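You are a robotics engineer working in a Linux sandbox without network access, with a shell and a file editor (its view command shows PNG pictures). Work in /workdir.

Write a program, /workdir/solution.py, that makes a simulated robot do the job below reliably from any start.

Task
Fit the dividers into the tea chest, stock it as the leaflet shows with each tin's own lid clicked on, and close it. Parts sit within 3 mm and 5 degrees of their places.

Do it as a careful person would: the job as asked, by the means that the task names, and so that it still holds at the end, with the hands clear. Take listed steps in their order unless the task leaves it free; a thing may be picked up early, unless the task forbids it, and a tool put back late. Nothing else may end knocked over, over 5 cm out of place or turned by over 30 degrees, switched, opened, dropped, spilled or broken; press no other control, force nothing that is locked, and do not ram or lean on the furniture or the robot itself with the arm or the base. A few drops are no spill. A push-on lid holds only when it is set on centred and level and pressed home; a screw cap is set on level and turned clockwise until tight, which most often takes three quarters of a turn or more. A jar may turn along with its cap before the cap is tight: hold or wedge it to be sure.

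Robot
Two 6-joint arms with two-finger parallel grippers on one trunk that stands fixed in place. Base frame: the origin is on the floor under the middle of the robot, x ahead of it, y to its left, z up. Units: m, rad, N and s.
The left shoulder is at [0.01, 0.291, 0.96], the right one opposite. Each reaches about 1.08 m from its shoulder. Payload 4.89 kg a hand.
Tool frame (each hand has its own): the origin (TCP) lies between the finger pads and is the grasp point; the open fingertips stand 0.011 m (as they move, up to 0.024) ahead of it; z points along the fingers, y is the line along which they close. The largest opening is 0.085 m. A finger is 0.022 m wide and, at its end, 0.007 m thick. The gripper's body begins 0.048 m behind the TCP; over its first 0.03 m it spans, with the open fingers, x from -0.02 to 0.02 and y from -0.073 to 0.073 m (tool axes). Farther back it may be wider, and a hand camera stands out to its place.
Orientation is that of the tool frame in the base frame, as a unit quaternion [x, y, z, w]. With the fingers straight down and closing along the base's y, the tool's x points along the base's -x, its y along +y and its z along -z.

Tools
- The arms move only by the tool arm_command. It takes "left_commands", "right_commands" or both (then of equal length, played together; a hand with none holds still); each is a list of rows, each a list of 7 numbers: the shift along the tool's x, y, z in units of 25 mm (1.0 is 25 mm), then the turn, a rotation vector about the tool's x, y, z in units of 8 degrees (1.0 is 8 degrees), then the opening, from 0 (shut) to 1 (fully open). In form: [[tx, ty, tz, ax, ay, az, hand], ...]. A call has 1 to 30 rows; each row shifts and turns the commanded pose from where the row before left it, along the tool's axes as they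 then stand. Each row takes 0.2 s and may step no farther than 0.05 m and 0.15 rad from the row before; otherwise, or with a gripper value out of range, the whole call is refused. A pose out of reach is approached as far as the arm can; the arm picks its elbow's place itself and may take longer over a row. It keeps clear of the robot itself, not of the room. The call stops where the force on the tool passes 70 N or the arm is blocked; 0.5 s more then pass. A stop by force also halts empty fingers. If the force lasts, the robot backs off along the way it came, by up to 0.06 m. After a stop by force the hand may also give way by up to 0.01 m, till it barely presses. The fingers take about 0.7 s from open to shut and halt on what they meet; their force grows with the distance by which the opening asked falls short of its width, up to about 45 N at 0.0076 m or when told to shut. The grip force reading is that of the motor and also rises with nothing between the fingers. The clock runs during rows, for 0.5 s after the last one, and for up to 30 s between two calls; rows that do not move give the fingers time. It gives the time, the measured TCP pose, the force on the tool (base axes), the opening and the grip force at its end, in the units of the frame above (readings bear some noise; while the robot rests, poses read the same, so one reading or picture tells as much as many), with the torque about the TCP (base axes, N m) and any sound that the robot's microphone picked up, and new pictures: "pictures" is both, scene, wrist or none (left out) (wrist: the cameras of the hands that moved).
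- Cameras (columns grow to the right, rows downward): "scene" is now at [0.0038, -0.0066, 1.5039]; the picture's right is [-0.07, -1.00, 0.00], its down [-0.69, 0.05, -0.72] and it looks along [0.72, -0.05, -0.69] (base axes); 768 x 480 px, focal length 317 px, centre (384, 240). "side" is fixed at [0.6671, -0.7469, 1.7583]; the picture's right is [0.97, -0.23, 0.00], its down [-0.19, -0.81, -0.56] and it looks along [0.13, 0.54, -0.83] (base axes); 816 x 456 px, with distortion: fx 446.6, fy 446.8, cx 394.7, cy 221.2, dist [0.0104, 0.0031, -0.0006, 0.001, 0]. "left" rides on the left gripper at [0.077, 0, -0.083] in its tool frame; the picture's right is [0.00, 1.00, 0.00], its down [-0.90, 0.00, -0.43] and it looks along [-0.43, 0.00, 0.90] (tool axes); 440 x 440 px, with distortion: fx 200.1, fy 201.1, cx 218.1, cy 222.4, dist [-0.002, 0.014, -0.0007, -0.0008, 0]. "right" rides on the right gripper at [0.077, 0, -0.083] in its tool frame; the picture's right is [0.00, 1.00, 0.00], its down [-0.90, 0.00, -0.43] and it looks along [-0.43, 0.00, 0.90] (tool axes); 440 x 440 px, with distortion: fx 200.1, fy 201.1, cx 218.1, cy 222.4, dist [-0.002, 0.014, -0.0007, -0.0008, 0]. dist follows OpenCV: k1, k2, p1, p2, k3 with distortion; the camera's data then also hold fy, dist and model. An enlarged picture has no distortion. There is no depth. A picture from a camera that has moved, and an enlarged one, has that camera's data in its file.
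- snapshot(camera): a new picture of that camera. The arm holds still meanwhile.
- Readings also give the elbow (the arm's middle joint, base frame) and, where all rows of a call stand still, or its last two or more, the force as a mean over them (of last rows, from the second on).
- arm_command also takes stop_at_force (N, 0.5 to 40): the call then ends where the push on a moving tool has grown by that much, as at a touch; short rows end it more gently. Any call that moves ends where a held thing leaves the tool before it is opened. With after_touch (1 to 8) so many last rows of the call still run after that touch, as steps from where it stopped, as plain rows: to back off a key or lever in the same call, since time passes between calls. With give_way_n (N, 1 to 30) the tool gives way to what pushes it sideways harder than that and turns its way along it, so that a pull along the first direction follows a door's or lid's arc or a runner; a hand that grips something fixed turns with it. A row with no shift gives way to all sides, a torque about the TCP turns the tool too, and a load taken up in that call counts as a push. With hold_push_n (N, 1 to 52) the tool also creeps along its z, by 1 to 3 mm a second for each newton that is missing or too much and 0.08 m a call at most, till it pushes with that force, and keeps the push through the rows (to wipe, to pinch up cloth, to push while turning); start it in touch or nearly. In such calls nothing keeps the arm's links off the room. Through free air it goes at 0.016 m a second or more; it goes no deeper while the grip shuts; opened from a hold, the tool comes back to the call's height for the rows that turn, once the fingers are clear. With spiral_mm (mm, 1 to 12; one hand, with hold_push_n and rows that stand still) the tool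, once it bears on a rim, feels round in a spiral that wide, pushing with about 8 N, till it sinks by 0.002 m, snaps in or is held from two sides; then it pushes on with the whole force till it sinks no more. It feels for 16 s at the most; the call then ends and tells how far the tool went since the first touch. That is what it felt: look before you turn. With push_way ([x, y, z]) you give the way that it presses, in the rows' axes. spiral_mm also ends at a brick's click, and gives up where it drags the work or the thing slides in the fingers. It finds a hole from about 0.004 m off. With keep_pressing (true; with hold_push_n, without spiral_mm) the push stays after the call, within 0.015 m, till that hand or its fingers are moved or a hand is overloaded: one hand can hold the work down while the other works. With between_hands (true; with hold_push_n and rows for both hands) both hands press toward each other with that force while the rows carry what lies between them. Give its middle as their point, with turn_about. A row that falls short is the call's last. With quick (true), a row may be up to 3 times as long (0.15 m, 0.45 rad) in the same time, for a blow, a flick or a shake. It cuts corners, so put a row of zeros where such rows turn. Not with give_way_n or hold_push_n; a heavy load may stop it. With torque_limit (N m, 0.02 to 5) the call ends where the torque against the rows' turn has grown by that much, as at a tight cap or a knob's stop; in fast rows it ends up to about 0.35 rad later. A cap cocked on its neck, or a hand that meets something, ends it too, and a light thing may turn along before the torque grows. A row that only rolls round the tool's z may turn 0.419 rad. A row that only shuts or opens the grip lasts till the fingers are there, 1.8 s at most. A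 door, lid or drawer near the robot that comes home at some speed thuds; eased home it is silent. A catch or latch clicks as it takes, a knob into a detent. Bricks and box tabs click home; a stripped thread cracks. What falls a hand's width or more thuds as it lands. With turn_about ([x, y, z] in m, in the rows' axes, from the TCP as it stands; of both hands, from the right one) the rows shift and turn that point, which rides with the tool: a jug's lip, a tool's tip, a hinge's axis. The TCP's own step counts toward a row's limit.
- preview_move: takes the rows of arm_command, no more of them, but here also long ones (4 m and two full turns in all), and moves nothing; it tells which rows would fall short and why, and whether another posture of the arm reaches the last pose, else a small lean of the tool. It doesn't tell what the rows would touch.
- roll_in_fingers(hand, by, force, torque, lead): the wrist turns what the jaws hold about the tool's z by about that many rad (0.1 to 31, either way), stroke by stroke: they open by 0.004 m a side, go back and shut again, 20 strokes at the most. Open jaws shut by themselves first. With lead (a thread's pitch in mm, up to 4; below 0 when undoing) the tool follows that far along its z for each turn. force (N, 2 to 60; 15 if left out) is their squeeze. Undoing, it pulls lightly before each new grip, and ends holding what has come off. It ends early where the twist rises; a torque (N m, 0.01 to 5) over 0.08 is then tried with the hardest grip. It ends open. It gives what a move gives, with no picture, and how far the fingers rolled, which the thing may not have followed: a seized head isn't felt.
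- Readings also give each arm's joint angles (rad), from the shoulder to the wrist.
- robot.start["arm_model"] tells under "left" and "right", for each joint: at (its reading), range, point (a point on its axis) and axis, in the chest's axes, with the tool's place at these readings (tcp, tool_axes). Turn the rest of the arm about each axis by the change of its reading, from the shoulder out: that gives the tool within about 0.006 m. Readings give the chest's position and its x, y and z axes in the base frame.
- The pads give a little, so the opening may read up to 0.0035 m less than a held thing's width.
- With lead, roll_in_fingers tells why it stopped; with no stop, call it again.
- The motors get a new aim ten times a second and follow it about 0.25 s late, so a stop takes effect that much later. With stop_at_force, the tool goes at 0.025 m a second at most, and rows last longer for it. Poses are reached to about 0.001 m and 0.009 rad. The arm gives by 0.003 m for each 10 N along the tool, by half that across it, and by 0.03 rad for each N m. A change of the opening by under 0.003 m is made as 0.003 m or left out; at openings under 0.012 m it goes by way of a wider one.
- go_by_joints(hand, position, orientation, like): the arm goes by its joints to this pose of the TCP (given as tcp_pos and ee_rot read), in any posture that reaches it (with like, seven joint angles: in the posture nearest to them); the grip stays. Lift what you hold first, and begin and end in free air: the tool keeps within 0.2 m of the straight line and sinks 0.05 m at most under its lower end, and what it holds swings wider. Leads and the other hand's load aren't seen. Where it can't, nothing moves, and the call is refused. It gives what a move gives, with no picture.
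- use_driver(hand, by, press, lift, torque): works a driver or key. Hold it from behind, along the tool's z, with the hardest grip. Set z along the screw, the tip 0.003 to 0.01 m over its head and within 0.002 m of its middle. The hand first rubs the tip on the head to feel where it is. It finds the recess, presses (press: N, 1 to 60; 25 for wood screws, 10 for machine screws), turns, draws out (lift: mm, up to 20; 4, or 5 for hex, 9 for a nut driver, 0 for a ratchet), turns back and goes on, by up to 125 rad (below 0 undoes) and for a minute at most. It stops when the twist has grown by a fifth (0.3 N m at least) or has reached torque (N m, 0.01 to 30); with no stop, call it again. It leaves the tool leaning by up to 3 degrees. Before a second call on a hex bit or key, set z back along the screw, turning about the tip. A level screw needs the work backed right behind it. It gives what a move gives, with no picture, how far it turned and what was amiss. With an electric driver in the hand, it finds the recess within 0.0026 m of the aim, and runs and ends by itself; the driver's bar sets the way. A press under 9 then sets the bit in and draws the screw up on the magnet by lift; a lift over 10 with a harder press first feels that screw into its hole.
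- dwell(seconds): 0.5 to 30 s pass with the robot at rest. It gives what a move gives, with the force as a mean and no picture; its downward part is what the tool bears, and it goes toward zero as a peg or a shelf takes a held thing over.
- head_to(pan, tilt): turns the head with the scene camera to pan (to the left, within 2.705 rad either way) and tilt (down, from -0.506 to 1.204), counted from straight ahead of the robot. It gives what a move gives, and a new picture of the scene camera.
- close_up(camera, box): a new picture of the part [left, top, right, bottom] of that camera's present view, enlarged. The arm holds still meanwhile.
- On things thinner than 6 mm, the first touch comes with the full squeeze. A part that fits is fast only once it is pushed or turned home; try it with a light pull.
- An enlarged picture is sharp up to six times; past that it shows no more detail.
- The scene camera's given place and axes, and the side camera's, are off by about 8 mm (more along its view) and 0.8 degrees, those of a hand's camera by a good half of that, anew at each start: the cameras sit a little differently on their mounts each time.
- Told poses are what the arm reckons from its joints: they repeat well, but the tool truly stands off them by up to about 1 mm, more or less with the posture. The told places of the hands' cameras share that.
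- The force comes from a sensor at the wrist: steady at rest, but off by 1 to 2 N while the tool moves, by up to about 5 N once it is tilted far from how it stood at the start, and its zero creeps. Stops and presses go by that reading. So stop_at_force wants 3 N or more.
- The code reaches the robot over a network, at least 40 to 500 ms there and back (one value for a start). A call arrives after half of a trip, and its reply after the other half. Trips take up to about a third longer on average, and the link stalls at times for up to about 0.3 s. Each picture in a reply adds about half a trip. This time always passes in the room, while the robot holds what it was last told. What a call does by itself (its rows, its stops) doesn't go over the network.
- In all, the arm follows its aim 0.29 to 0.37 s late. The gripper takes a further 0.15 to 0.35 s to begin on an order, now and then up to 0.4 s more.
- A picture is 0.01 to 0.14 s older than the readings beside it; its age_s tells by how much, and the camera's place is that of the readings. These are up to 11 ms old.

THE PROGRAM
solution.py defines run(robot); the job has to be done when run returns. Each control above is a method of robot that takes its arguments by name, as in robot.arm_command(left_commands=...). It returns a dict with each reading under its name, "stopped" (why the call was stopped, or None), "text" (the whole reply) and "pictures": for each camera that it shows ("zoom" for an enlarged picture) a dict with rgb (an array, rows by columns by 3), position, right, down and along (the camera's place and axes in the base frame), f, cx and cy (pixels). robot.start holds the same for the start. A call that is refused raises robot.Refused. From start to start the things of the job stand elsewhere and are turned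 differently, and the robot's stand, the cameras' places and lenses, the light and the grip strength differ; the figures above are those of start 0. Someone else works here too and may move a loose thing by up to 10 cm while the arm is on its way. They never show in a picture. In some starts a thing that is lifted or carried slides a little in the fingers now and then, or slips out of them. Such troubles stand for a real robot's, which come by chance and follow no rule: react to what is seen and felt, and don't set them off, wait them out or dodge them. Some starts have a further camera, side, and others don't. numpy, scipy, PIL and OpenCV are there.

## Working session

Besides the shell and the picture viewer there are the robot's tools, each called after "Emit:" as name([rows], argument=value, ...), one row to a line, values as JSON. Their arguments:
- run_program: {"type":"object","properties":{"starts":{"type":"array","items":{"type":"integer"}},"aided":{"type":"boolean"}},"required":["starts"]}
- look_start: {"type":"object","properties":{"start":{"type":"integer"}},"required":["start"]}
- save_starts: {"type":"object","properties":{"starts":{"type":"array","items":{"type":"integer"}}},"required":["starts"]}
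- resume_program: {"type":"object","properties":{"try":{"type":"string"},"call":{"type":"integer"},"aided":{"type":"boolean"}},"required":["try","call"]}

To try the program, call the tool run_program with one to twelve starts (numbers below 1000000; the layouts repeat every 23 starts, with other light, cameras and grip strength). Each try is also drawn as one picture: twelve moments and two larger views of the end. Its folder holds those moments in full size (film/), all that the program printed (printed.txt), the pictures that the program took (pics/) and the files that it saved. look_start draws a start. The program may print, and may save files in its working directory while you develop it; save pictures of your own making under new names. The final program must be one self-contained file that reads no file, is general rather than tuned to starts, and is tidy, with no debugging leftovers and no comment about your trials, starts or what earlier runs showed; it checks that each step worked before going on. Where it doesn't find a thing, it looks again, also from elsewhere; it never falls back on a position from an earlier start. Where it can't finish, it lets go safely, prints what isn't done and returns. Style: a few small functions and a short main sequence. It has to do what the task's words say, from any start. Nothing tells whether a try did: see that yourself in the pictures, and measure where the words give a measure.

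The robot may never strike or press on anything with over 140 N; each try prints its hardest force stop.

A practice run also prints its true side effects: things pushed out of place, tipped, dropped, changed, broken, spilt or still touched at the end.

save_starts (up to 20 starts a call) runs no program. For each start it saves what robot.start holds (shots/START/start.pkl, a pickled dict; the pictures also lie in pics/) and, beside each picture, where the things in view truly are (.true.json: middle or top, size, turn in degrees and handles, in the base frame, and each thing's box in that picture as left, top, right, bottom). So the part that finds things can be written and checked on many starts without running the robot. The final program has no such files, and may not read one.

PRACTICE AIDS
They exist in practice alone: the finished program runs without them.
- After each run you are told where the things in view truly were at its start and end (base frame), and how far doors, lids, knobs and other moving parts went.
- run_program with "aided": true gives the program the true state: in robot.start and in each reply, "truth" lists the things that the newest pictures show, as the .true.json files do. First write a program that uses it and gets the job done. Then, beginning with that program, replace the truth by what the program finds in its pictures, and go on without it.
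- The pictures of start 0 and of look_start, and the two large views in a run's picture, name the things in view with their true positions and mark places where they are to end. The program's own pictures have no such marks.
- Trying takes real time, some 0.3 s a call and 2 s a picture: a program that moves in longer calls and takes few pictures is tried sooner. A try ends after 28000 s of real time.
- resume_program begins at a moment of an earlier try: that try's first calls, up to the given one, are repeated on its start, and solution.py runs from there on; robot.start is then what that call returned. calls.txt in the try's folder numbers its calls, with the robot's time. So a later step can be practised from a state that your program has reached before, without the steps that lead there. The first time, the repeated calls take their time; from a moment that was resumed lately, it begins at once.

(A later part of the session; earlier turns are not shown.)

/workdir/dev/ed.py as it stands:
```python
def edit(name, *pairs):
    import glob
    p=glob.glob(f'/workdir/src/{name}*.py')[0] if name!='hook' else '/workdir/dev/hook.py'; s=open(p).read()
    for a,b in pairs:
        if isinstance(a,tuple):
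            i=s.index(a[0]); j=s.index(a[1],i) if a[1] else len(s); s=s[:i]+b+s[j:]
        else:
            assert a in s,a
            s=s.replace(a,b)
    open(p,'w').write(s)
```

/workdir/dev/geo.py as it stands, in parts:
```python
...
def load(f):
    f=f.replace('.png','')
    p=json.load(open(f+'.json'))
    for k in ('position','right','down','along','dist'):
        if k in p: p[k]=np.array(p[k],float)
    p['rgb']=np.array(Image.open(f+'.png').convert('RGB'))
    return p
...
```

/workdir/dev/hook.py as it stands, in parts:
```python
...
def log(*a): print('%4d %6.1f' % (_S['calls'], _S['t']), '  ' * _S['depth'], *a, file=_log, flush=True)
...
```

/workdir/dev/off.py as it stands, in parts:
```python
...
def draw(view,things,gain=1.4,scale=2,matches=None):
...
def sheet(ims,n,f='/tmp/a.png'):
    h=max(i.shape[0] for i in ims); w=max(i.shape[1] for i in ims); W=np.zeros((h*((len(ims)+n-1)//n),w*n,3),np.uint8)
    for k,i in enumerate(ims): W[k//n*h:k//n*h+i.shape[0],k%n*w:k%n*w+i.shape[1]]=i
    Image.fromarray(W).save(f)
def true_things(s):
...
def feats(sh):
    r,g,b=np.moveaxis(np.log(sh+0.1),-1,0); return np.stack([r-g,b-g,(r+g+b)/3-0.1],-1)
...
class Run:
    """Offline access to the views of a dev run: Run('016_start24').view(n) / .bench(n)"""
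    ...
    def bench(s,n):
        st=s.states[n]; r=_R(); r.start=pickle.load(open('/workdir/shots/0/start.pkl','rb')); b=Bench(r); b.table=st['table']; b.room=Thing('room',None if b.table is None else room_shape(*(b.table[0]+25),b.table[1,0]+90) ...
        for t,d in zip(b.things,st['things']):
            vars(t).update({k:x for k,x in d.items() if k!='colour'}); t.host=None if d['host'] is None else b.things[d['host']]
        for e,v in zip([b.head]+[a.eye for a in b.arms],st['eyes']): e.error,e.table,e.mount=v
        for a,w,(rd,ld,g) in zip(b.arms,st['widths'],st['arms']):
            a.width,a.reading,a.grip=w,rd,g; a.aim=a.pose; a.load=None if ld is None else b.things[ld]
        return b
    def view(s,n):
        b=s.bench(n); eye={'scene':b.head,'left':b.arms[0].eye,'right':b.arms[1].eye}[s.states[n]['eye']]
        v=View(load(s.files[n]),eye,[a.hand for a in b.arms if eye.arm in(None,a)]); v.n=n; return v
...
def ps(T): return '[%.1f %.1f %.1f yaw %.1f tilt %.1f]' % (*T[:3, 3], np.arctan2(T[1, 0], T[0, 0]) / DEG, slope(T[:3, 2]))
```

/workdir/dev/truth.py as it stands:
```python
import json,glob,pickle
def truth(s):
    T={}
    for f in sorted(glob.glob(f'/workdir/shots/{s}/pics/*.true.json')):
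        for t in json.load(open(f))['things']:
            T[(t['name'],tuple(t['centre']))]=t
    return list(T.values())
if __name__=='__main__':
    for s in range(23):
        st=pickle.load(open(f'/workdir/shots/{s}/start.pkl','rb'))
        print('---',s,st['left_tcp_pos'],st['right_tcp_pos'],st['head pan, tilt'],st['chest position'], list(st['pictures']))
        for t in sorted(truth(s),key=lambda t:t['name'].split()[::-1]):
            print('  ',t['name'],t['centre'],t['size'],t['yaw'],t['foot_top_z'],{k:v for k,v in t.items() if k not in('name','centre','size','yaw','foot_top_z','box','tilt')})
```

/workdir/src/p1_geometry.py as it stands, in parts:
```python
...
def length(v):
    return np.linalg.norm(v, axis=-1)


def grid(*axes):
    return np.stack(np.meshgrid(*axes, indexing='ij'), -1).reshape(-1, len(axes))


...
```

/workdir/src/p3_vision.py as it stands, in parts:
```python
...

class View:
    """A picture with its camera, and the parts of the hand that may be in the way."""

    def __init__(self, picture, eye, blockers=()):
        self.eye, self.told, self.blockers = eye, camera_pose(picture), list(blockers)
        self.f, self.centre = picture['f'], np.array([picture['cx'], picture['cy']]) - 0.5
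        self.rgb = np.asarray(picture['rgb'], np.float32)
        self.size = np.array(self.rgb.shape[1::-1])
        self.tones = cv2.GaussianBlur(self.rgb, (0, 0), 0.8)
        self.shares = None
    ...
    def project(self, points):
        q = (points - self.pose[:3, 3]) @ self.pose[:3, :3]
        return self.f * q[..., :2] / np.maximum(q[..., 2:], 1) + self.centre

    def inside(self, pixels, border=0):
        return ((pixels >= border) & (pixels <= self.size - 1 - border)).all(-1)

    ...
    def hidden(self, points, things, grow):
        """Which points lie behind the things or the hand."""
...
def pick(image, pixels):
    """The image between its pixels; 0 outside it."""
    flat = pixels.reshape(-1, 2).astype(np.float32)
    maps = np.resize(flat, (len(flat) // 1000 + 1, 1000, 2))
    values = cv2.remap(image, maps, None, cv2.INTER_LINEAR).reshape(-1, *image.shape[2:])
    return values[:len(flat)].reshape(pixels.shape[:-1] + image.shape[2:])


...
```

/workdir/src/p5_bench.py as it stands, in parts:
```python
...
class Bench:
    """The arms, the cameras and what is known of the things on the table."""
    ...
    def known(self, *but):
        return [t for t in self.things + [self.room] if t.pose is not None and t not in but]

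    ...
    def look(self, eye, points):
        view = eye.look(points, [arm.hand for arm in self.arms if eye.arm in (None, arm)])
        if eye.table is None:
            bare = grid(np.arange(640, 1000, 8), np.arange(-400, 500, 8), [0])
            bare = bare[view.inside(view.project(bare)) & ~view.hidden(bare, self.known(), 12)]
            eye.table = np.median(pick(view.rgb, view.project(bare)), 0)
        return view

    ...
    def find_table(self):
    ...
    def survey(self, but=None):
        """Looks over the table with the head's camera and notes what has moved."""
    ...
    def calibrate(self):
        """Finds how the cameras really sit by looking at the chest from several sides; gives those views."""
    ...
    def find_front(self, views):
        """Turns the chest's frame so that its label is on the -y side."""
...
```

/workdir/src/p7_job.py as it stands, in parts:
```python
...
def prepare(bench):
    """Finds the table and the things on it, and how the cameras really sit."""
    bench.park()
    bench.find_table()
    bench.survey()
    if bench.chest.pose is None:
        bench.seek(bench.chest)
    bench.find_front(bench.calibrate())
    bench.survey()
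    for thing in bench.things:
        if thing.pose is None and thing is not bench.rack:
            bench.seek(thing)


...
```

```bash
cd /workdir && cat dev/hook.py dev/off.py; cat dev/lg; cat dev/t_survey.py; ls runs
```

```text
# ================================================================ dev hook
import time as _time, pickle as _pickle, traceback as _tb, os as _os
np.set_printoptions(precision=1, suppress=True, linewidth=200)
_log = open('log.txt', 'w'); _S = dict(calls=0, pics=0, t=0, truth={}, bench=None, depth=0)
def log(*a): print('%4d %6.1f' % (_S['calls'], _S['t']), '  ' * _S['depth'], *a, file=_log, flush=True)
def _p(T):
    if T is None: return 'None'
    return '[%.1f %.1f %.1f yaw %.1f tilt %.1f]' % (*T[:3, 3], np.arctan2(T[1, 0], T[0, 0]) / DEG, slope(T[:3, 2]))
def _true(thing):
    c = [t for t in _S['truth'].get('all', []) if thing.name.rstrip(' 123') == t['name']]
    if not c or thing.pose is None: return ''
    t = min(c, key=lambda t: length(1000 * np.array(t['centre']) - TABLE_TOP - thing.at))
    return 'TRUE %s yaw %s tilt %s' % (1000 * np.array(t['centre']) - TABLE_TOP, t.get('yaw'), t.get('tilt'))
class _Robot:
    def __init__(s, r): s._r = r; s.start = r.start; s.Refused = r.Refused
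    def __getattr__(s, name):
        f = getattr(s._r, name)
        def g(**k):
            r = f(**k); _S['calls'] += 1; _S['t'] = r.get('t', _S['t']); _S['pics'] += len(r.get('pictures') or {})
            if r.get('truth'): _S['truth']['all'] = r['truth']
            if r.get('stopped'): log('STOP', r['stopped'][:95], r.get('left_wrist_force'), r.get('right_wrist_force'))
            for line in r['text'].splitlines():
                if line.startswith('heard'): log(line)
            return r
        return g
def _wrap(owner, name, before=None, after=None):
    f = owner[name] if isinstance(owner, dict) else getattr(owner, name)
    def g(*a, **k):
        if before: log(name, before(*a, **k))
        _S['depth'] += bool(before)
        try: r = f(*a, **k)
        except Trouble as e: log(name, 'TROUBLE', e); raise
        finally: _S['depth'] -= bool(before)
        if after: log(name, '->', after(r, *a, **k))
        return r
    owner.__setitem__(name, g) if isinstance(owner, dict) else setattr(owner, name, g)
def _state(bench):
    return dict(things=[{k: ((bench.things.index(v) if v in bench.things[:20] else None) if isinstance(v, Thing) else v) for k, v in vars(t).items() if k != 'shape'} for t in bench.things[:20]], table=bench.table, room=bench.room.pose,
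                 eyes=[(e.error, e.table, e.mount) for e in [bench.head] + [a.eye for a in bench.arms]], widths=[a.width for a in bench.arms],
                 arms=[({k: v for k, v in a.reading.items() if k.startswith(a.side)}, a.load and bench.things.index(a.load), a.grip) for a in bench.arms])
def _save(bench, thing):
    _pickle.dump({**_state(bench), 'thing': bench.things.index(thing)}, open('state_%04d.pkl' % _S['calls'], 'wb'))
    return thing.name + ' cpu %.0f pics %d' % (_time.process_time(), _S['pics'])
_views = open('views.pkl', 'wb'); _look = Bench.look
def _looked(b, eye, points):
    v = _look(b, eye, points); v.n = _S['n'] = _S.get('n', -1) + 1
    _pickle.dump({**_state(b), 'eye': eye.name, 'truth': _S['truth'].get('all'), 'call': _S['calls']}, _views); _views.flush()
    return v
Bench.look = _looked
_G = globals()
_wrap(_G, 'fit', _save)
_wrap(_G, 'find_again', _save)
_wrap(_G, 'make_room', lambda b, t: t.name)
_wrap(_G, 'review', lambda b, t: '')
_wrap(_G, 'hand_over', lambda b, a: a.side)
_wrap(_G, 'free_hands', lambda b: '')
_wrap(_G, 'solve_mounts', None, lambda r, T, s: '%s worst %.1f n %d' % (_p(r[0]), r[1], len(s)))
_wrap(_G, 'mark_votes', None, lambda r, *a: r.round(2).tolist())
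_wrap(_G, 'take', lambda b, t: t.name + _p(t.pose), lambda r, b, t: 'opening %.1f force %.1f grip %s' % (r.arm.opening, r.arm.reading[r.arm.side + '_grip_force'], _p(r.arm.grip)))
_wrap(_G, 'set_down', lambda b, a, f: a.load.name)
_wrap(_G, 'press', lambda b, t, p, f, d=None: '%s at %s force %d drag %s' % (t.name, (inv(t.pose) @ pose(p))[:3, 3], f, d is not None and (carried(d, p[None])[0] - p, round(gap(d, pose())[1], 1))))
def _fault(r, b, t):
    seat = nearest_twin(t, b.chest.pose @ t.seat); d = (carried(t.pose, t.shape.top) - carried(seat, t.shape.top)) @ b.chest.pose[:3, :3]
    tr = [x for x in _S['truth'].get('all', []) if x['name'] == 'tea chest']; me = [x for x in _S['truth'].get('all', []) if x['name'] == t.name.rstrip(' 123')]; true = ''
    if tr and me:
        me = min(me, key=lambda x: length(1000 * np.array(x['centre']) - TABLE_TOP - t.at))
        true = 'TRUE %s t%s' % (1000 * (np.array(me['centre']) - tr[0]['centre']) @ b.chest.pose[:3, :3] - t.seat[:3, 3], me.get('tilt'))
    return '%s off %s proud %.1f turn %.1f %s %s' % (t.name, d.mean(0), d[:, 2].max(), gap(t.pose, seat)[1], 'PUSH' if r else 'ok', true)
_wrap(_G, 'remedy', None, _fault)
_wrap(Planner, 'best', None, lambda r, s: '%s cost %.1f tilt %.0f open %.0f final %s' % (r.arm.side, r.cost, slope(-r.tool[:3, 2]), r.opening, r.final))
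_wrap(Planner, 'onward', None, lambda r, s, *a: 'tool %s drop %.1f final %s' % (_p(r[0] @ DOWN), r[1], r[2]))
_wrap(Arm, 'feel', None, lambda r, a, g, f: 'short %.1f err %s %.2f F %s twist %.2f' % (r, (a.pose - g)[:3, 3], gap(a.pose, g)[1], a.reading[a.side + '_wrist_force'], a.twist))
_wrap(_G, 'hover', None, lambda r, b, a, f: 'F %s twist %.2f' % (a.reading[a.side + '_wrist_force'], a.twist))
_wrap(Bench, 'survey', lambda b, **k: '', lambda r, b, **k: [t.name for t in b.things if t.pose is None])
_wrap(Bench, 'seek', lambda b, t, *a: t.name + str(a), lambda r, b, t, *a: _p(t.pose) + _true(t))
_sighting = sighting
def sighting(thing, T, views, *a, **k):
    r = _sighting(thing, T, views, *a, **k)
    if any(v.eye.arm for v in views): log('  see', [v.n for v in views], thing.name, _p(r.pose), 'moved %.1f %.1f' % gap(T, r.pose), 'fill %.2f edges %.2f' % (r.fill, r.edges), _true(Thing(thing.name, None, pose=r.pose)))
    return r
_check_grip = check_grip
def check_grip(b, arm, *a):
    old = arm.grip; r = _check_grip(b, arm, *a); R = arm.grip[:3, :3] @ old[:3, :3].T
    log('grip change', (arm.grip - old)[:3, 3], 'turn %.1f slid %.1f' % (np.arctan2(R[0, 2], R[0, 0]) / DEG, r)); return r
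_run = run
def run(robot):
    robot = _Robot(robot)
    try:
        if RESUME:
            st = _pickle.load(open(RESUME, 'rb')); _S['calls'] = int(RESUME[-8:-4])
            first = _pickle.load(open('/workdir/shots/0/start.pkl', 'rb'))
            now = robot.dwell(seconds=0.5); _S['calls'] += 0
            pics = {n: robot.snapshot(camera=n)['pictures'][n] for n in ('scene', 'left', 'right')}
            robot.start = {**first, **now, 'pictures': pics}
            bench = Bench(robot); bench.table = st['table']; bench.room = Thing('room', room_shape(*(bench.table[0] + 25), bench.table[1, 0] + 90), pose=st['room'])
            for t, d in zip(bench.things, st['things']):
                vars(t).update({k: x for k, x in d.items() if k != 'colour'}); t.host = None if d['host'] is None else bench.things[d['host']]
            for e, v in zip([bench.head] + [a.eye for a in bench.arms], st['eyes']): e.error, e.table, e.mount = v
            for a, w in zip(bench.arms, st['widths']): a.width = w
            resumed(bench, bench.things[st['thing']])
        elif DRILL:
            drill(robot)
        else:
            _run(robot)
    except Exception:
        log(_tb.format_exc()); print(_tb.format_exc().splitlines()[-1])
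    log('END cpu %.0f pics %d' % (_time.process_time(), _S['pics']))
def _attempt(f, bench, *a):
    try: f(bench, *a); log('DRILL OK')
    except Trouble as e:
        log('DRILL FAILED', e)
        try: free_hands(bench)
        except Trouble: pass
def _topple(bench, thing):
    log('DRILL topple', thing.name); bench.survey()
    if thing in bench.dividers:
        arm = take(bench, thing).arm
        spot = Planner(bench, thing).free_spot(bench.arms)[1]
        tools = raised(spot, 55) @ spin(Z, range(0, 360, 30)) @ spin(X, 25) @ inv(arm.grip)
        arm.travel(tools[(arm.posture(tools)[0] + gap(arm.pose, tools)[1] / 200).argmin()], bench.known())
        arm.release(40); arm.go(arm.above(arm.pose, bench.known(), 50))
    else:
        thing.pose = thing.pose @ spin(X, 180)
        for _ in range(1 + (thing.shape is LID or _rng.random() < 0.3)):
            set_down(bench, take(bench, thing).arm, False)
    find_again(bench, thing)
_rng = np.random.default_rng(_os.getpid()); _send = Arm.send; _dropped = set()
def _sent(arm, rows, **k):
    t = arm.load
    if DRILL == 'drops' and t and len(rows) > 8 and not k and t.name not in _dropped:
        _dropped.add(t.name)
        if _rng.random() < 0.4:
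            n = int(_rng.integers(2, len(rows) - 2)); log('DRILL drop', t.name, 'row', n, 'of', len(rows))
            arm.load, arm.width = None, min(arm.opening + 14, 85); arm.aim = arm.home
            _send(arm, rows[:n] + [r[:6] + [arm.width / 85] for r in rows[n:n + 3]]); arm.aim = arm.pose
            t.pose = arm.pose @ arm.grip; raise Trouble('drill drop')
    return _send(arm, rows, **k)
Arm.send = _sent
def drill(robot):
    bench = Bench(robot); prepare(bench); (tins, lids), cartons = lay_out(bench)
    if DRILL == 'drops':
        for t in bench.dividers + tins: _attempt(fit, bench, t)
        for t, l in zip(tins, lids): _attempt(close_tin, bench, t, l)
        for t in cartons: _attempt(fit, bench, t)
        _attempt(review, bench, lids + cartons); _attempt(fit, bench, bench.cover)
    else:
        i = int(_rng.integers(4))
        for t in bench.dividers[:2] if _rng.random() < 0.45 else [tins[i], lids[i], cartons[i]]:
            _attempt(_topple, bench, t)
            _attempt(close_tin, bench, tins[i], t) if t.shape is LID else _attempt(fit, bench, t)
    free_hands(bench)
def resumed(bench, thing):
    order = bench.dividers + sorted(bench.tins.values(), key=lambda t: -abs(t.seat[0, 3]) - t.seat[0, 3] / -100) 
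    order += [bench.lids[t.colour] for t in order[4:]] + sorted(bench.cartons.values(), key=lambda t: abs(t.seat[0, 3]) + t.seat[0, 3] / 100) + [bench.cover]
    if RECOVER == 1: find_again(bench, thing)
    if RECOVER == 2: return review(bench, [t for t in order[8:16] if t.host is bench.chest]), free_hands(bench)
    for t in order[order.index(thing):][:LIMIT]:
        if t is bench.cover: review(bench, order[8:16])
        close_tin(bench, bench.tins[t.colour], t) if t.shape is LID else fit(bench, t)
    free_hands(bench)
import sys,glob,json,time; sys.path.insert(0,'/workdir/dev')
from geo import load
from truth import truth
from PIL import Image
exec(''.join(open(f'/workdir/src/{n}.py').read() for n in('p1_geometry','p2_things','p3_vision','p4_arm','p5_bench','p6_plan')))
np.set_printoptions(precision=2,suppress=True,linewidth=170)
class FakeEye:
    def __init__(s,trust=1): s.error=np.eye(4); s.table=None; s.trust=trust; s.blur=.6
def draw(view,things,gain=1.4,scale=2,matches=None):
    im=cv2.resize(np.clip(view.rgb*gain,0,255).astype(np.uint8),None,fx=scale,fy=scale,interpolation=cv2.INTER_CUBIC)
    for t in things:
        if t.pose is None: continue
        eye=(inv(t.pose)@view.pose)[:3,3]
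        for p in t.shape.outline:
            pts=p.contours(eye)[0]; pts=pts[~np.any([q.hides(eye,pts,-.3) for q in t.shape.parts],0)]
            for u,v in (view.project(carried(t.pose,pts))+.5)*scale:
                if 0<=u<im.shape[1]-1 and 0<=v<im.shape[0]-1: im[int(v):int(v)+1+(scale>1),int(u):int(u)+1+(scale>1)]=(0,255,255) if t.colour not in('teal','white') else (255,0,255)
    return im
def sheet(ims,n,f='/tmp/a.png'):
    h=max(i.shape[0] for i in ims); w=max(i.shape[1] for i in ims); W=np.zeros((h*((len(ims)+n-1)//n),w*n,3),np.uint8)
    for k,i in enumerate(ims): W[k//n*h:k//n*h+i.shape[0],k%n*w:k%n*w+i.shape[1]]=i
    Image.fromarray(W).save(f)
def true_things(s):
    out=[]
    for t in truth(s%23):
        n=t['name']; c=n.split()[0]
        sh,col=(COVER,'wood') if n=='tea chest lid' else (CHEST,'wood') if n=='tea chest' else (LONG,'tan') if c=='long' else (SHORT,'tan') if c=='short' else (LID,c) if 'lid' in n else (TIN,c) if 'tin' in n else (CARTON,c)
        T=pose(1000*np.array(t['centre'])-TABLE_TOP)@spin(Z,t['yaw'])
        if sh is LID: T[2,3]=5.5
        out.append(Thing(n,sh,col,T))
    return out
def dataset():
    for d in sorted(glob.glob('/workdir/runs/01[23]_*')):
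        s=int(d.split('start')[1]); fs=sorted(glob.glob(d+'/pics/*zoom.png')); eyes=[FakeEye() for i in range(3)]
        views=[View(load(f),eyes[0 if i<5 else 1 if i<9 else 2]) for i,f in enumerate(fs)]
        things=true_things(s); g=grid(np.arange(650,1000,8),np.arange(-400,500,8),[0.])
        for e in eyes:
            px=[]
            for v in views:
                if v.eye is e:
                    uv=v.project(g); ok=v.inside(uv)&~v.hidden(g,things,12); px.append(pick(v.rgb,uv[ok]))
            e.table=np.median(np.concatenate(px),0)
        yield s,views,eyes,things
def calibrated():
    import pickle; cal=pickle.load(open('/workdir/dev/cal.pkl','rb'))
    for s,views,eyes,things in dataset():
        [t for t in things if t.shape is CHEST][0].pose=cal[s][0]
        for e,x in zip(eyes,cal[s][1]): e.error=x
        yield s,views,eyes,things
def feats(sh):
    r,g,b=np.moveaxis(np.log(sh+0.1),-1,0); return np.stack([r-g,b-g,(r+g+b)/3-0.1],-1)
from PIL import ImageDraw
def rectv(v,T,xr,yr,res,step=10,gain=1.6):
    xs=np.arange(*xr,res); ys=np.arange(yr[1],yr[0],-res); g=grid(ys,xs,[0.])[:,[1,0,2]]
    im=Image.fromarray(np.clip(gain*pick(v.rgb,v.project(carried(T,g))),0,255).astype(np.uint8).reshape(len(ys),len(xs),3)); d=ImageDraw.Draw(im)
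    for x in np.arange(np.ceil(xr[0]/step)*step,xr[1],step):
        u=(x-xr[0])/res; d.line([u,0,u,8],fill='cyan'); d.text((u+1,8),'%g'%x,fill='cyan')
        for y in np.arange(np.ceil(yr[0]/step)*step,yr[1],step): d.point((u,(yr[1]-y)/res),fill='cyan')
    for y in np.arange(np.ceil(yr[0]/step)*step,yr[1],step):
        w=(yr[1]-y)/res; d.line([0,w,8,w],fill='cyan'); d.text((9,w-4),'%g'%y,fill='cyan')
    return np.array(im)
import pickle
class _R: pass
class Run:
    """Offline access to the views of a dev run: Run('016_start24').view(n) / .bench(n)"""
    def __init__(s,name):
        s.dir=glob.glob(f'/workdir/runs/{name}*')[0]; s.files=sorted(glob.glob(s.dir+'/pics/*zoom.png'),key=lambda f:int(f.split('/')[-1].split('_')[0])); s.states=[]
        with open(s.dir+'/views.pkl','rb') as f:
            try:
                while True: s.states.append(pickle.load(f))
            except EOFError: pass
        s.files=s.files[len(s.files)-len(s.states):]
    def bench(s,n):
        st=s.states[n]; r=_R(); r.start=pickle.load(open('/workdir/shots/0/start.pkl','rb')); b=Bench(r); b.table=st['table']; b.room=Thing('room',None if b.table is None else room_shape(*(b.table[0]+25),b.table[1,0]+90),pose=st['room'])
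        for t,d in zip(b.things,st['things']):
            vars(t).update({k:x for k,x in d.items() if k!='colour'}); t.host=None if d['host'] is None else b.things[d['host']]
        for e,v in zip([b.head]+[a.eye for a in b.arms],st['eyes']): e.error,e.table,e.mount=v
        for a,w,(rd,ld,g) in zip(b.arms,st['widths'],st['arms']):
            a.width,a.reading,a.grip=w,rd,g; a.aim=a.pose; a.load=None if ld is None else b.things[ld]
        return b
    def view(s,n):
        b=s.bench(n); eye={'scene':b.head,'left':b.arms[0].eye,'right':b.arms[1].eye}[s.states[n]['eye']]
        v=View(load(s.files[n]),eye,[a.hand for a in b.arms if eye.arm in(None,a)]); v.n=n; return v
    def truth(s,n,name): return [(1000*np.array(t['centre'])-TABLE_TOP,t.get('yaw'),t.get('tilt')) for t in s.states[n]['truth'] or [] if t['name']==name.rstrip(' 123')]
def named(b,name): return [t for t in b.things if t.name.startswith(name)][0]
def ps(T): return '[%.1f %.1f %.1f yaw %.1f tilt %.1f]' % (*T[:3, 3], np.arctan2(T[1, 0], T[0, 0]) / DEG, slope(T[:3, 2]))
#!/bin/bash
# lg RUN from to [grep -v pattern]
awk -v a=${2:-0} -v b=${3:-99999} '$1+0>=a && $1+0<=b || $1!~/^[0-9]+$/' /workdir/runs/$1*/log.txt | grep -vE "${4:-NOTHING}" | sed -E 's/^ *([0-9]+) +[0-9.]+ +/\1 /; s/ tilt 0\.0//g; s/ tilt 0$//; s/stopped in row ([0-9]+) \([a-z ]+\): /r\1 /; s/the force on the tool changed by as much as was asked; the comma/touch/; s/ +/ /g; s/final True/F/; s/tea bag //; s/ yaw / y/g; s/ tilt / t/g' | cut -c1-${W:-170}
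exec(open('/workdir/dev/off.py').read())
import pickle
class R: pass
ims=[]
want=[int(a) for a in sys.argv[1:]]
for s,views,eyes,truths in calibrated():
    if want and s not in want: continue
    r=R(); r.start=pickle.load(open('/workdir/shots/0/start.pkl','rb')); r.head_to=lambda **k:{'pictures':{'scene':None}}
    b=Bench(r); b.park=lambda:0; b.look=lambda e,p:views[0]; t0=time.time()
    b.find_table(); b.survey(); out=[]
    for t in b.things:
        tr=[length(x.at-t.at) for x in truths if t.name.startswith(x.name) and t.pose is not None and x.shape is t.shape]
        if t.pose is None: out.append(t.name+' NONE')
        elif tr and min(tr)>4: out.append('%s %.0f'%(t.name,min(tr)))
    b.look=lambda e,p:views[3]
    try: rows=[''.join(c[0] for c in x) for x in b.read_leaflet()]
    except Trouble as e: rows=[e]
    b.chest.pose=[x for x in truths if x.shape is CHEST][0].pose
    print(s,'%.0fs'%(time.time()-t0),out,mark_votes(b.chest,views[4:],b.known(b.chest)),b.table.round().tolist(),ps(b.room.pose)[12:22],*rows)
    if want: ims.append(draw(views[0],b.things,scale=2)[100:700,100:1400])
if ims: sheet(ims[:3],1)
003_start0
004_start1
004_start2
004_start23
004_start3
005_start2
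006_start7
007_start7
008_start10
008_start11
008_start12
008_start13
008_start14
008_start7
008_start8
008_start9
009_start10
010_start10
011_start10
012_start24
013_start25
013_start26
013_start27
013_start28
013_start29
013_start30
013_start31
013_start32
013_start33
013_start34
013_start46
014_start24
014_start26
015_start26
016_start24
016_start26
016_start29
016_start32
016_start34
016_start46
017_start26
017_start32
017_start34
017_start37
017_start42
017_start46
018_start26
019_start47
019_start48
019_start49
019_start50
019_start51
019_start52
019_start53
019_start54
```

```bash
cd /workdir && cat > dev/t_tab.py <<'EOF'
exec(open('/workdir/dev/off.py').read())
def commonest(px):
    r,g,b=np.log(px+5).T; f=np.column_stack([r-g,b-g,(r+g+b)/12]); m=np.median(f,0)
    for w in (0.1,.06,.05,.05,.05):
        k=np.exp(-0.5*(length(f-m)/w)**2); m=k@f/k.sum()
    return k@px/k.sum()
for d in sorted(glob.glob('/workdir/runs/01[679]_*')):
    R=Run(d.split('/')[-1]); out=[]
    for eye in('scene','left','right'):
        n=[i for i,s in enumerate(R.states) if s['eye']==eye][0]
        b=R.bench(n); v=R.view(n)
        bare = grid(np.arange(640, 1000, 8), np.arange(-400, 500, 8), [0])
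        bare = bare[v.inside(v.project(bare)) & ~v.hidden(bare, b.known(), 12)]
        px=pick(v.rgb,v.project(bare)); m=commonest(px)
        out.append('%s n=%d %s'%(m.round(),len(px),feats(np.median(px,0)/m)))
    print(d[-7:],*out,sep=' | ')
EOF
python3 dev/t_tab.py
```

```text
start24 | [117. 107.  95.] n=5085 [ 0.02  0.01 -0.13] | [99. 96. 87.] n=393 [-0.01 -0.   -0.04] | [109. 106.  99.] n=215 [-0.  0.  0.]
start26 | [78. 78. 69.] n=5085 [ 0.03  0.   -0.11] | [97. 98. 89.] n=324 [ 0.   -0.   -0.03] | [78. 79. 72.] n=398 [ 0.   -0.01 -0.01]
start29 | [110. 107.  91.] n=5085 [ 0.01  0.01 -0.09] | [113. 115. 103.] n=716 [-0.   -0.   -0.01] | [124. 124. 112.] n=668 [-0.01  0.   -0.03]
start32 | [103. 101.  93.] n=5085 [ 0.02 -0.   -0.13] | [105.  99.  89.] n=596 [ 0.01 -0.01 -0.01] | [93. 90. 81.] n=480 [-0.01 -0.   -0.  ]
start34 | [86. 86. 82.] n=5085 [ 0.02 -0.   -0.12] | [82. 80. 72.] n=544 [ 0.01 -0.01 -0.  ] | [102. 100.  92.] n=473 [ 0.01 -0.   -0.01]
start46 | [121. 123. 112.] n=5085 [ 0.01 -0.   -0.14] | [102.  98.  85.] n=603 [-0.    0.   -0.03] | [101. 105.  96.] n=586 [-0.01 -0.   -0.01]
start26 | [78. 78. 69.] n=5085 [ 0.03  0.   -0.11] | [96. 97. 88.] n=374 [ 0.   -0.   -0.04] | [75. 76. 69.] n=466 [-0.01 -0.01 -0.01]
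start32 | [103. 101.  93.] n=5085 [ 0.03 -0.   -0.13] | [105. 100.  89.] n=625 [0.01 0.   0.  ] | [87. 85. 77.] n=527 [-0.    0.   -0.01]
start34 | [86. 86. 82.] n=5085 [ 0.02 -0.   -0.12] | [82. 80. 71.] n=618 [ 0.01 -0.01 -0.  ] | [104. 103.  95.] n=569 [ 0.01 -0.   -0.  ]
start37 | [93. 93. 86.] n=5085 [ 0.02  0.01 -0.11] | [92. 94. 88.] n=620 [-0.01 -0.   -0.07] | [116. 123. 117.] n=669 [0.   0.   0.01]
start42 | [93. 93. 82.] n=5085 [ 0.01  0.01 -0.1 ] | [85. 84. 73.] n=688 [-0.01  0.   -0.04] | [92. 91. 80.] n=861 [-0.01  0.    0.  ]
start46 | [121. 123. 112.] n=5085 [ 0.   -0.01 -0.15] | [103.  99.  86.] n=675 [-0.    0.   -0.03] | [106. 110. 101.] n=674 [-0.01 -0.   -0.01]
start47 | [94. 95. 89.] n=5085 [ 0.01  0.01 -0.14] | [88. 90. 87.] n=402 [-0.01 -0.   -0.02] | [84. 81. 74.] n=287 [-0.01 -0.   -0.01]
start48 | [82. 80. 72.] n=5085 [ 0.02  0.   -0.14] | [105. 101.  91.] n=593 [-0. -0. -0.] | [94. 88. 82.] n=550 [ 0.01 -0.   -0.02]
start49 | [96. 94. 83.] n=5085 [ 0.03  0.01 -0.11] | [93. 88. 76.] n=381 [-0.    0.   -0.01] | [94. 93. 82.] n=461 [ 0.   -0.01  0.  ]
start50 | [108. 108.  99.] n=5085 [ 0.03 -0.01 -0.15] | [101. 101.  93.] n=709 [ 0.   -0.01 -0.03] | [100.  97.  88.] n=730 [-0.02  0.   -0.04]
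start51 | [105. 100.  86.] n=5085 [ 0.03 -0.02 -0.14] | [118. 118. 103.] n=646 [ 0.   -0.   -0.02] | [109. 100.  83.] n=600 [-0.    0.01 -0.  ]
start52 | [115. 114. 103.] n=5085 [ 0.    0.01 -0.08] | [123. 124. 111.] n=804 [-0. -0. -0.] | [115. 117. 107.] n=806 [-0.01  0.   -0.02]
start53 | [85. 85. 78.] n=5085 [ 0.02  0.01 -0.12] | [106. 106.  97.] n=641 [-0.   -0.   -0.02] | [80. 79. 72.] n=551 [0.   0.   0.01]
start54 | [97. 98. 87.] n=5085 [ 0.06 -0.01 -0.17] | [93. 93. 83.] n=513 [ 0.07 -0.01 -0.19] | [97. 96. 85.] n=497 [ 0.01  0.03 -0.16]
```

```bash
cd /workdir && python3 - <<'EOF'
exec(open('/workdir/dev/ed.py').read())
edit('p3',('''class View:
''','''def commonest(pixels):
    """The colour around which most of the pixels lie."""
    red, green, blue = np.log(pixels + 5).T
    tones = np.column_stack([red - green, blue - green, (red + green + blue) / 12])
    peak = np.median(tones, 0)
    for width in (0.1, 0.06, 0.05, 0.05, 0.05):
        weights = np.exp(-0.5 * (length(tones - peak) / width) ** 2)
        peak = weights @ tones / weights.sum()
    return np.float32(weights @ pixels / weights.sum())


class View:
'''))
edit('p5',("eye.table = np.median(pick(view.rgb, view.project(bare)), 0)","eye.table = commonest(pick(view.rgb, view.project(bare)))"))
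EOF
cat > dev/t_survey2.py <<'EOF'
exec(open('/workdir/dev/off.py').read())
class Rb: pass
ims=[]
want=sys.argv[1:] or [d.split('/')[-1] for d in sorted(glob.glob('/workdir/runs/01[679]_*'))]
for name in want:
    R=Run(name); s=int(R.dir.split('start')[1]); truths=true_things(s)
    r=Rb(); r.start=pickle.load(open('/workdir/shots/0/start.pkl','rb')); r.head_to=lambda **k:{'pictures':{'scene':None}}
    b=Bench(r); b.park=lambda:0; v=R.view(0); v.eye=b.head; b.head.look=lambda *a:v; t0=time.time()
    b.find_table(); b.survey(); out=[]
    for t in b.things:
        tr=[length(x.at-t.at) for x in truths if t.name.startswith(x.name) and t.pose is not None and x.shape is t.shape]
        if t.pose is None: out.append(t.name+' NONE')
        elif tr and min(tr)>25: out.append('%s %.0f'%(t.name,min(tr)))
    print(name,'%.0fs'%(time.time()-t0),out,b.table.round().tolist(),b.leaflet.pose is not None and ps(b.leaflet.pose),flush=True)
    if sys.argv[1:]: ims.append(draw(v,b.things,scale=2)[100:700,100:1400])
if ims: sheet(ims[:3],1)
EOF
python3 dev/t_survey2.py
```

```text
016_start24 9s [] [[577.0, -460.0], [1176.0, 700.0]] [1107.5 253.8 0.0 yaw -96.0 tilt 0.0]
016_start26 9s ['tea chest lid 45', 'long divider 33', 'short divider 1 29', 'short divider 2 30', 'short divider 3 33', 'green tin lid 29'] [[561.0, -411.0], [1144.0, 700.0]] [1057.3 75.2 0.0 yaw -83.8 tilt 0.0]
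016_start29 8s [] [[576.0, -506.0], [1179.0, 700.0]] [1126.4 170.7 0.0 yaw -90.6 tilt 0.0]
016_start32 8s [] [[613.0, -552.0], [1234.0, 700.0]] [1175.0 51.2 0.0 yaw -90.5 tilt 0.0]
016_start34 8s [] [[578.0, -571.0], [1183.0, 700.0]] [1099.6 -3.5 0.0 yaw -82.3 tilt 0.0]
016_start46 8s ['orange tea bag carton 29', 'purple tea bag carton 26', 'blue tea tin 35', 'red tin lid 33'] [[628.0, -620.0], [1245.0, 700.0]] [1165.1 -72.2 0.0 yaw -82.3 tilt 0.0]
017_start26 9s ['tea chest lid 45', 'long divider 33', 'short divider 1 29', 'short divider 2 30', 'short divider 3 33', 'green tin lid 29'] [[561.0, -411.0], [1144.0, 700.0]] [1057.3 75.2 0.0 yaw -83.7 tilt 0.0]
017_start32 7s [] [[615.0, -552.0], [1236.0, 700.0]] [1175.3 51.0 0.0 yaw -90.3 tilt 0.0]
017_start34 8s [] [[578.0, -571.0], [1183.0, 700.0]] [1100.1 -3.3 0.0 yaw -82.3 tilt 0.0]
017_start37 8s [] [[623.0, -470.0], [1214.0, 700.0]] [1157.6 226.8 0.0 yaw -93.9 tilt 0.0]
017_start42 8s [] [[586.0, -509.0], [1179.0, 700.0]] [1102.2 67.2 0.0 yaw -89.8 tilt 0.0]
017_start46 8s ['orange tea bag carton 29', 'purple tea bag carton 26', 'blue tea tin 36', 'red tin lid 33'] [[628.0, -621.0], [1245.0, 700.0]] [1165.2 -72.4 0.0 yaw -82.4 tilt 0.0]
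019_start47 9s [] [[569.0, -455.0], [1160.0, 700.0]] [1086.5 259.0 0.0 yaw -97.1 tilt 0.0]
019_start48 8s [] [[577.0, -552.0], [1165.0, 700.0]] [1100.4 79.1 0.0 yaw -88.7 tilt 0.0]
019_start49 8s [] [[564.0, -395.0], [1173.0, 700.0]] [1078.0 101.6 0.0 yaw -83.7 tilt 0.0]
019_start50 8s ['tea chest 27', 'tea chest lid 31', 'long divider 27', 'short divider 1 27', 'short divider 2 27', 'short divider 3 26', 'white tea bag carton 29', 'orange tea bag carton 26', 'teal tea bag carton 27', 'purple tea bag carton 26', 'red tea tin 26', 'yellow tea tin 29', 'green tea tin 28', 'blue tea tin 31', 'red tin lid 28'] [[623.0, -581.0], [1206.0, 700.0]] [1109.4 -9.4 0.0 yaw -85.5 tilt 0.0]
019_start51 9s [] [[578.0, -402.0], [1157.0, 700.0]] [1109.3 241.0 0.0 yaw -97.1 tilt 0.0]
019_start52 8s [] [[580.0, -496.0], [1181.0, 700.0]] [1129.2 182.2 0.0 yaw -89.5 tilt 0.0]
019_start53 9s [] [[582.0, -455.0], [1181.0, 700.0]] [1113.1 175.2 0.0 yaw -94.6 tilt 0.0]
019_start54 10s ['tea chest 43', 'tea chest lid 64', 'long divider 48', 'short divider 3 47', 'white tea bag carton 34', 'orange tea bag carton 44', 'teal tea bag carton 43', 'purple tea bag carton 47', 'red tea tin 50', 'yellow tea tin 35', 'green tea tin 38', 'blue tea tin 33', 'red tin lid 38', 'green tin lid 39'] [[534.0, -500.0], [1104.0, 700.0]] [1052.1 -56.3 0.0 yaw -87.5 tilt 0.0]
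```

```bash
cd /workdir && python3 - <<'EOF'
exec(open('/workdir/dev/ed.py').read())
edit('p7',("""    bench.find_front(bench.calibrate())
    bench.survey()
""","""    bench.find_front(bench.calibrate())
    bench.find_table()
    bench.survey()
"""))
EOF
W=190 dev/lg 019_start47 40 190 'survey|best|onward|hover' | head -120
```

```text
40 feel -> short 0.6 err [-0.4 0.5 -0.1] 0.17 F [0.3, -0.4, 0.6] twist -0.05
41 take -> opening 4.0 force 38.0 grip [0.4 0.0 21.9 y180.0 t180.0]
45 find_again long divider cpu 43 pics 20
45 free_hands 
50 seek long divider(array([ 600.1, -339.9, 55. ]),)
56 see [20, 21, 22] long divider [591.4 -383.0 3.2 y178.6 t89.5] moved 2.9 2.4 fill 0.93 edges 0.57 TRUE [ 594. -382. 2.] y-1.0 t90
56 see [20, 21, 22] long divider [591.3 -383.0 3.1 y178.6 t89.4] moved 3.0 2.4 fill 0.93 edges 0.56 TRUE [ 594. -382. 2.] y-1.0 t90
56 see [20, 21, 22] long divider [591.7 -383.0 3.1 y-1.4 t90.0] moved 3.4 3.4 fill 0.93 edges 0.55 TRUE [ 594. -382. 2.] y-1.0 t90
56 see [20, 21, 22] long divider [591.8 -383.0 3.0 y-1.4 t90.4] moved 3.5 3.7 fill 0.93 edges 0.56 TRUE [ 594. -382. 2.] y-1.0 t90
56 see [20, 21, 22] long divider [868.5 138.6 28.2 y76.3 t0.6] moved 5.7 1.2 fill -0.29 edges 0.05 TRUE [ 594. -382. 2.] y-1.0 t90
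56 see [20, 21, 22] long divider [869.9 130.0 19.9 y78.0 t2.4] moved 11.7 2.5 fill -0.30 edges 0.06 TRUE [ 594. -382. 2.] y-1.0 t90
56 see [20, 21, 22] long divider [591.2 -383.1 2.0 y178.7 t90.0] moved 0.2 0.1 fill 0.93 edges 0.54 TRUE [ 594. -382. 2.] y-1.0 t90
56 mark_votes -> [0.0, 2.97]
56 seek -> [591.2 -383.1 2.0 y178.7 t90.0]TRUE [ 594. -382. 2.] y-1.0 t90
56 DRILL OK
56 fit long divider cpu 56 pics 24
58 take long divider[591.2 -383.1 2.0 y178.7 t90.0]
62 see [24] long divider [594.0 -382.0 2.0 y178.6 t90.0] moved 3.1 0.0 fill 0.93 edges 0.75 TRUE [ 594. -382. 2.] y-1.0 t90
64 feel -> short 0.7 err [ 0. -0.1 0.7] 0.33 F [0.0, -1.6, 0.8] twist -0.06
65 take -> opening 43.9 force 41.3 grip [26.0 0.0 35.8 y0.0 t90.0]
65 hand_over left
66 STOP r12 the held thing left the tool; the commanded pose is now the meas [-3.3, -2.9, -2.4] [1.2, 1.5, 0.8]
66 heard: thud
66 hand_over TROUBLE the long divider slipped out
66 find_again long divider cpu 67 pics 26
66 free_hands 
67 heard: thud, thud
71 seek long divider(array([ 599.6, -339.9, 171.2]),)
77 see [26, 27, 28] long divider [1011.8 -156.1 65.3 y-152.6 t22.1] moved 0.0 0.0 fill 0.00 edges 0.00 TRUE [ 502. -289. -738.] y-148.0 t90
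77 see [26, 27, 28] long divider [1011.8 -156.1 65.3 y-152.6 t22.1] moved 0.0 0.0 fill 0.00 edges 0.00 TRUE [ 502. -289. -738.] y-148.0 t90
77 see [26, 27, 28] long divider [956.9 -132.5 95.0 y76.8 t122.3] moved 0.0 0.0 fill 0.00 edges 0.00 TRUE [ 502. -289. -738.] y-148.0 t90
77 see [26, 27, 28] long divider [956.9 -132.5 95.0 y76.8 t122.3] moved 0.0 0.0 fill 0.00 edges 0.00 TRUE [ 502. -289. -738.] y-148.0 t90
77 see [26, 27, 28] long divider [865.4 137.5 27.9 y76.9 t0.3] moved 7.9 0.5 fill -0.29 edges 0.09 TRUE [ 502. -289. -738.] y-148.0 t90
77 see [26, 27, 28] long divider [868.6 130.1 21.4 y77.1 t2.3] moved 10.7 2.3 fill -0.29 edges 0.07 TRUE [ 502. -289. -738.] y-148.0 t90
87 see [31, 32, 33] long divider [893.4 369.2 161.4 y-101.3 t20.1] moved 0.0 0.0 fill 0.00 edges 0.00 TRUE [ 502. -289. -738.] y-148.0 t90
87 see [31, 32, 33] long divider [893.4 369.2 161.4 y-101.3 t20.1] moved 0.0 0.0 fill 0.00 edges 0.00 TRUE [ 502. -289. -738.] y-148.0 t90
87 see [31, 32, 33] long divider [917.1 536.8 90.0 y-122.2 t104.0] moved 0.0 0.0 fill 0.00 edges 0.00 TRUE [ 502. -289. -738.] y-148.0 t90
87 see [31, 32, 33] long divider [917.1 536.8 90.0 y-122.2 t104.0] moved 0.0 0.0 fill 0.00 edges 0.00 TRUE [ 502. -289. -738.] y-148.0 t90
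87 see [31, 32, 33] long divider [871.7 136.1 23.1 y77.9 t1.7] moved 7.0 1.8 fill -0.29 edges 0.12 TRUE [ 502. -289. -738.] y-148.0 t90
87 see [31, 32, 33] long divider [866.3 137.7 23.4 y74.2 t1.3] moved 9.6 3.4 fill -0.28 edges 0.13 TRUE [ 502. -289. -738.] y-148.0 t90
99 see [36, 37, 38] long divider [707.8 -102.0 134.2 y123.2 t53.8] moved 2.6 1.8 fill -0.26 edges 0.31 TRUE [ 502. -289. -738.] y-148.0 t90
99 see [36, 37, 38] long divider [706.8 -107.0 140.0 y121.0 t56.8] moved 7.7 5.2 fill -0.25 edges 0.30 TRUE [ 502. -289. -738.] y-148.0 t90
99 see [36, 37, 38] long divider [709.5 -95.6 122.3 y120.0 t131.7] moved 7.8 1.2 fill -0.22 edges 0.25 TRUE [ 502. -289. -738.] y-148.0 t90
99 see [36, 37, 38] long divider [711.0 -99.8 130.2 y125.0 t127.8] moved 10.0 5.9 fill -0.26 edges 0.23 TRUE [ 502. -289. -738.] y-148.0 t90
99 see [36, 37, 38] long divider [875.3 132.2 29.3 y77.0 t0.6] moved 4.0 0.7 fill -0.28 edges 0.07 TRUE [ 502. -289. -738.] y-148.0 t90
99 see [36, 37, 38] long divider [876.3 127.0 24.6 y77.2 t3.7] moved 10.3 3.7 fill -0.29 edges 0.14 TRUE [ 502. -289. -738.] y-148.0 t90
111 see [41, 42, 43] long divider [724.7 -72.7 95.2 y-78.5 t39.5] moved 5.0 3.8 fill -0.47 edges 0.29 TRUE [ 502. -289. -738.] y-148.0 t90
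111 see [41, 42, 43] long divider [726.0 -75.2 88.0 y-78.7 t41.3] moved 8.4 4.4 fill -0.47 edges 0.25 TRUE [ 502. -289. -738.] y-148.0 t90
111 see [41, 42, 43] long divider [735.5 -129.6 61.2 y-76.3 t22.8] moved 5.5 3.1 fill -0.38 edges 0.19 TRUE [ 502. -289. -738.] y-148.0 t90
111 see [41, 42, 43] long divider [734.6 -127.0 55.2 y-77.1 t30.1] moved 12.1 6.4 fill -0.38 edges 0.23 TRUE [ 502. -289. -738.] y-148.0 t90
111 see [41, 42, 43] long divider [873.4 138.1 27.2 y77.8 t0.4] moved 4.2 0.6 fill -0.28 edges 0.16 TRUE [ 502. -289. -738.] y-148.0 t90
111 see [41, 42, 43] long divider [874.9 136.0 23.1 y78.9 t2.8] moved 7.3 3.3 fill -0.28 edges 0.16 TRUE [ 502. -289. -738.] y-148.0 t90
119 see [45, 46, 47] long divider [1041.0 -239.1 80.0 y163.6 t32.7] moved 8.4 0.3 fill -0.43 edges 0.35 TRUE [ 502. -289. -738.] y-148.0 t90
119 see [45, 46, 47] long divider [1037.7 -238.9 83.4 y163.3 t32.3] moved 5.8 1.0 fill -0.48 edges 0.39 TRUE [ 502. -289. -738.] y-148.0 t90
119 see [45, 46, 47] long divider [720.7 -95.7 40.9 y-71.7 t29.6] moved 3.3 1.5 fill -0.42 edges 0.18 TRUE [ 502. -289. -738.] y-148.0 t90
119 see [45, 46, 47] long divider [718.4 -91.7 40.6 y-70.7 t27.9] moved 5.6 1.4 fill -0.42 edges 0.16 TRUE [ 502. -289. -738.] y-148.0 t90
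119 see [45, 46, 47] long divider [873.8 134.8 29.5 y77.7 t0.1] moved 1.3 0.4 fill -0.28 edges 0.10 TRUE [ 502. -289. -738.] y-148.0 t90
119 see [45, 46, 47] long divider [873.9 128.9 24.1 y78.4 t2.3] moved 8.6 2.6 fill -0.28 edges 0.11 TRUE [ 502. -289. -738.] y-148.0 t90
124 seek TROUBLE the long divider is nowhere to be seen
124 find_again TROUBLE the long divider is nowhere to be seen
124 find_again long divider cpu 97 pics 51
124 free_hands 
128 seek long divider(None,)
137 see [53, 54, 55] long divider [801.7 520.7 90.8 y93.2 t9.1] moved 0.0 0.0 fill 0.00 edges 0.00 TRUE [ 502. -289. -738.] y-148.0 t90
137 see [53, 54, 55] long divider [801.7 520.7 90.8 y93.2 t9.1] moved 0.0 0.0 fill 0.00 edges 0.00 TRUE [ 502. -289. -738.] y-148.0 t90
137 see [53, 54, 55] long divider [803.8 532.1 91.3 y-72.8 t123.7] moved 0.0 0.0 fill 0.00 edges 0.00 TRUE [ 502. -289. -738.] y-148.0 t90
137 see [53, 54, 55] long divider [803.8 532.1 91.3 y-72.8 t123.7] moved 0.0 0.0 fill 0.00 edges 0.00 TRUE [ 502. -289. -738.] y-148.0 t90
137 see [53, 54, 55] long divider [869.5 133.2 26.7 y77.0 t2.4] moved 5.0 2.5 fill -0.28 edges 0.12 TRUE [ 502. -289. -738.] y-148.0 t90
137 see [53, 54, 55] long divider [868.7 132.1 27.7 y76.7 t3.4] moved 5.4 3.4 fill -0.28 edges 0.12 TRUE [ 502. -289. -738.] y-148.0 t90
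149 see [58, 59, 60] long divider [691.6 -41.6 133.4 y97.9 t30.4] moved 3.2 1.1 fill -0.35 edges 0.36 TRUE [ 502. -289. -738.] y-148.0 t90
149 see [58, 59, 60] long divider [686.9 -43.7 140.8 y97.6 t30.9] moved 12.0 2.5 fill -0.43 edges 0.35 TRUE [ 502. -289. -738.] y-148.0 t90
149 see [58, 59, 60] long divider [713.9 -63.1 72.1 y104.7 t162.8] moved 3.6 2.1 fill -0.31 edges 0.26 TRUE [ 502. -289. -738.] y-148.0 t90
149 see [58, 59, 60] long divider [708.4 -60.9 78.2 y101.0 t164.4] moved 5.5 3.5 fill -0.29 edges 0.25 TRUE [ 502. -289. -738.] y-148.0 t90
149 see [58, 59, 60] long divider [875.8 136.2 35.8 y76.5 t3.3] moved 6.7 3.4 fill -0.28 edges 0.10 TRUE [ 502. -289. -738.] y-148.0 t90
149 see [58, 59, 60] long divider [873.7 134.1 37.5 y77.7 t3.5] moved 7.6 3.6 fill -0.28 edges 0.10 TRUE [ 502. -289. -738.] y-148.0 t90
161 see [63, 64, 65] long divider [732.6 -72.7 50.5 y-73.3 t12.3] moved 4.4 1.3 fill -0.38 edges 0.24 TRUE [ 502. -289. -738.] y-148.0 t90
161 see [63, 64, 65] long divider [732.8 -72.7 50.7 y-73.2 t12.2] moved 4.7 1.2 fill -0.37 edges 0.24 TRUE [ 502. -289. -738.] y-148.0 t90
161 see [63, 64, 65] long divider [729.3 -161.1 30.8 y110.4 t172.8] moved 3.7 3.3 fill -0.47 edges 0.13 TRUE [ 502. -289. -738.] y-148.0 t90
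161 see [63, 64, 65] long divider [722.4 -166.7 21.6 y105.8 t173.3] moved 16.2 4.4 fill -0.50 edges 0.18 TRUE [ 502. -289. -738.] y-148.0 t90
161 see [63, 64, 65] long divider [872.7 135.4 28.4 y77.2 t4.1] moved 1.7 4.1 fill -0.28 edges 0.16 TRUE [ 502. -289. -738.] y-148.0 t90
161 see [63, 64, 65] long divider [872.6 132.2 28.0 y77.2 t6.1] moved 3.5 6.1 fill -0.28 edges 0.18 TRUE [ 502. -289. -738.] y-148.0 t90
169 see [67, 68, 69] long divider [1069.0 -237.0 99.7 y-18.0 t16.3] moved 3.4 3.5 fill -0.42 edges 0.22 TRUE [ 502. -289. -738.] y-148.0 t90
169 see [67, 68, 69] long divider [1073.5 -245.7 106.3 y-20.3 t9.2] moved 8.5 6.1 fill -0.46 edges 0.31 TRUE [ 502. -289. -738.] y-148.0 t90
169 see [67, 68, 69] long divider [1018.3 -68.8 91.9 y35.3 t143.0] moved 0.0 0.0 fill -0.08 edges 0.00 TRUE [ 502. -289. -738.] y-148.0 t90
169 see [67, 68, 69] long divider [1018.3 -68.8 91.9 y35.3 t143.0] moved 0.0 0.0 fill -0.08 edges 0.00 TRUE [ 502. -289. -738.] y-148.0 t90
169 see [67, 68, 69] long divider [872.6 135.0 30.0 y77.3] moved 0.0 0.0 fill -0.30 edges 0.00 TRUE [ 502. -289. -738.] y-148.0 t90
169 see [67, 68, 69] long divider [872.6 135.0 30.0 y77.3] moved 0.0 0.0 fill -0.30 edges 0.00 TRUE [ 502. -289. -738.] y-148.0 t90
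174 seek TROUBLE the long divider is nowhere to be seen
174 find_again TROUBLE the long divider is nowhere to be seen
174 find_again long divider cpu 122 pics 73
174 free_hands 
178 seek long divider(None,)
187 see [75, 76, 77] long divider [774.2 -204.2 82.4 y116.3 t21.6] moved 6.9 2.8 fill -0.43 edges 0.23 TRUE [ 502. -289. -738.] y-148.0 t90
187 see [75, 76, 77] long divider [783.5 -214.1 81.1 y115.9 t26.1] moved 14.6 2.8 fill -0.51 edges 0.24 TRUE [ 502. -289. -738.] y-148.0 t90
187 see [75, 76, 77] long divider [762.1 -222.3 33.8 y118.4 t6.5] moved 4.3 2.3 fill -0.39 edges 0.14 TRUE [ 502. -289. -738.] y-148.0 t90
187 see [75, 76, 77] long divider [761.9 -222.4 34.0 y118.3 t6.3] moved 4.3 2.4 fill -0.40 edges 0.14 TRUE [ 502. -289. -738.] y-148.0 t90
187 see [75, 76, 77] long divider [871.7 134.7 30.6 y77.7 t0.4] moved 1.1 0.5 fill -0.29 edges 0.12 TRUE [ 502. -289. -738.] y-148.0 t90
187 see [75, 76, 77] long divider [866.7 144.1 31.1 y72.9 t1.6] moved 10.9 4.7 fill -0.29 edges 0.10 TRUE [ 502. -289. -738.] y-148.0 t90
```

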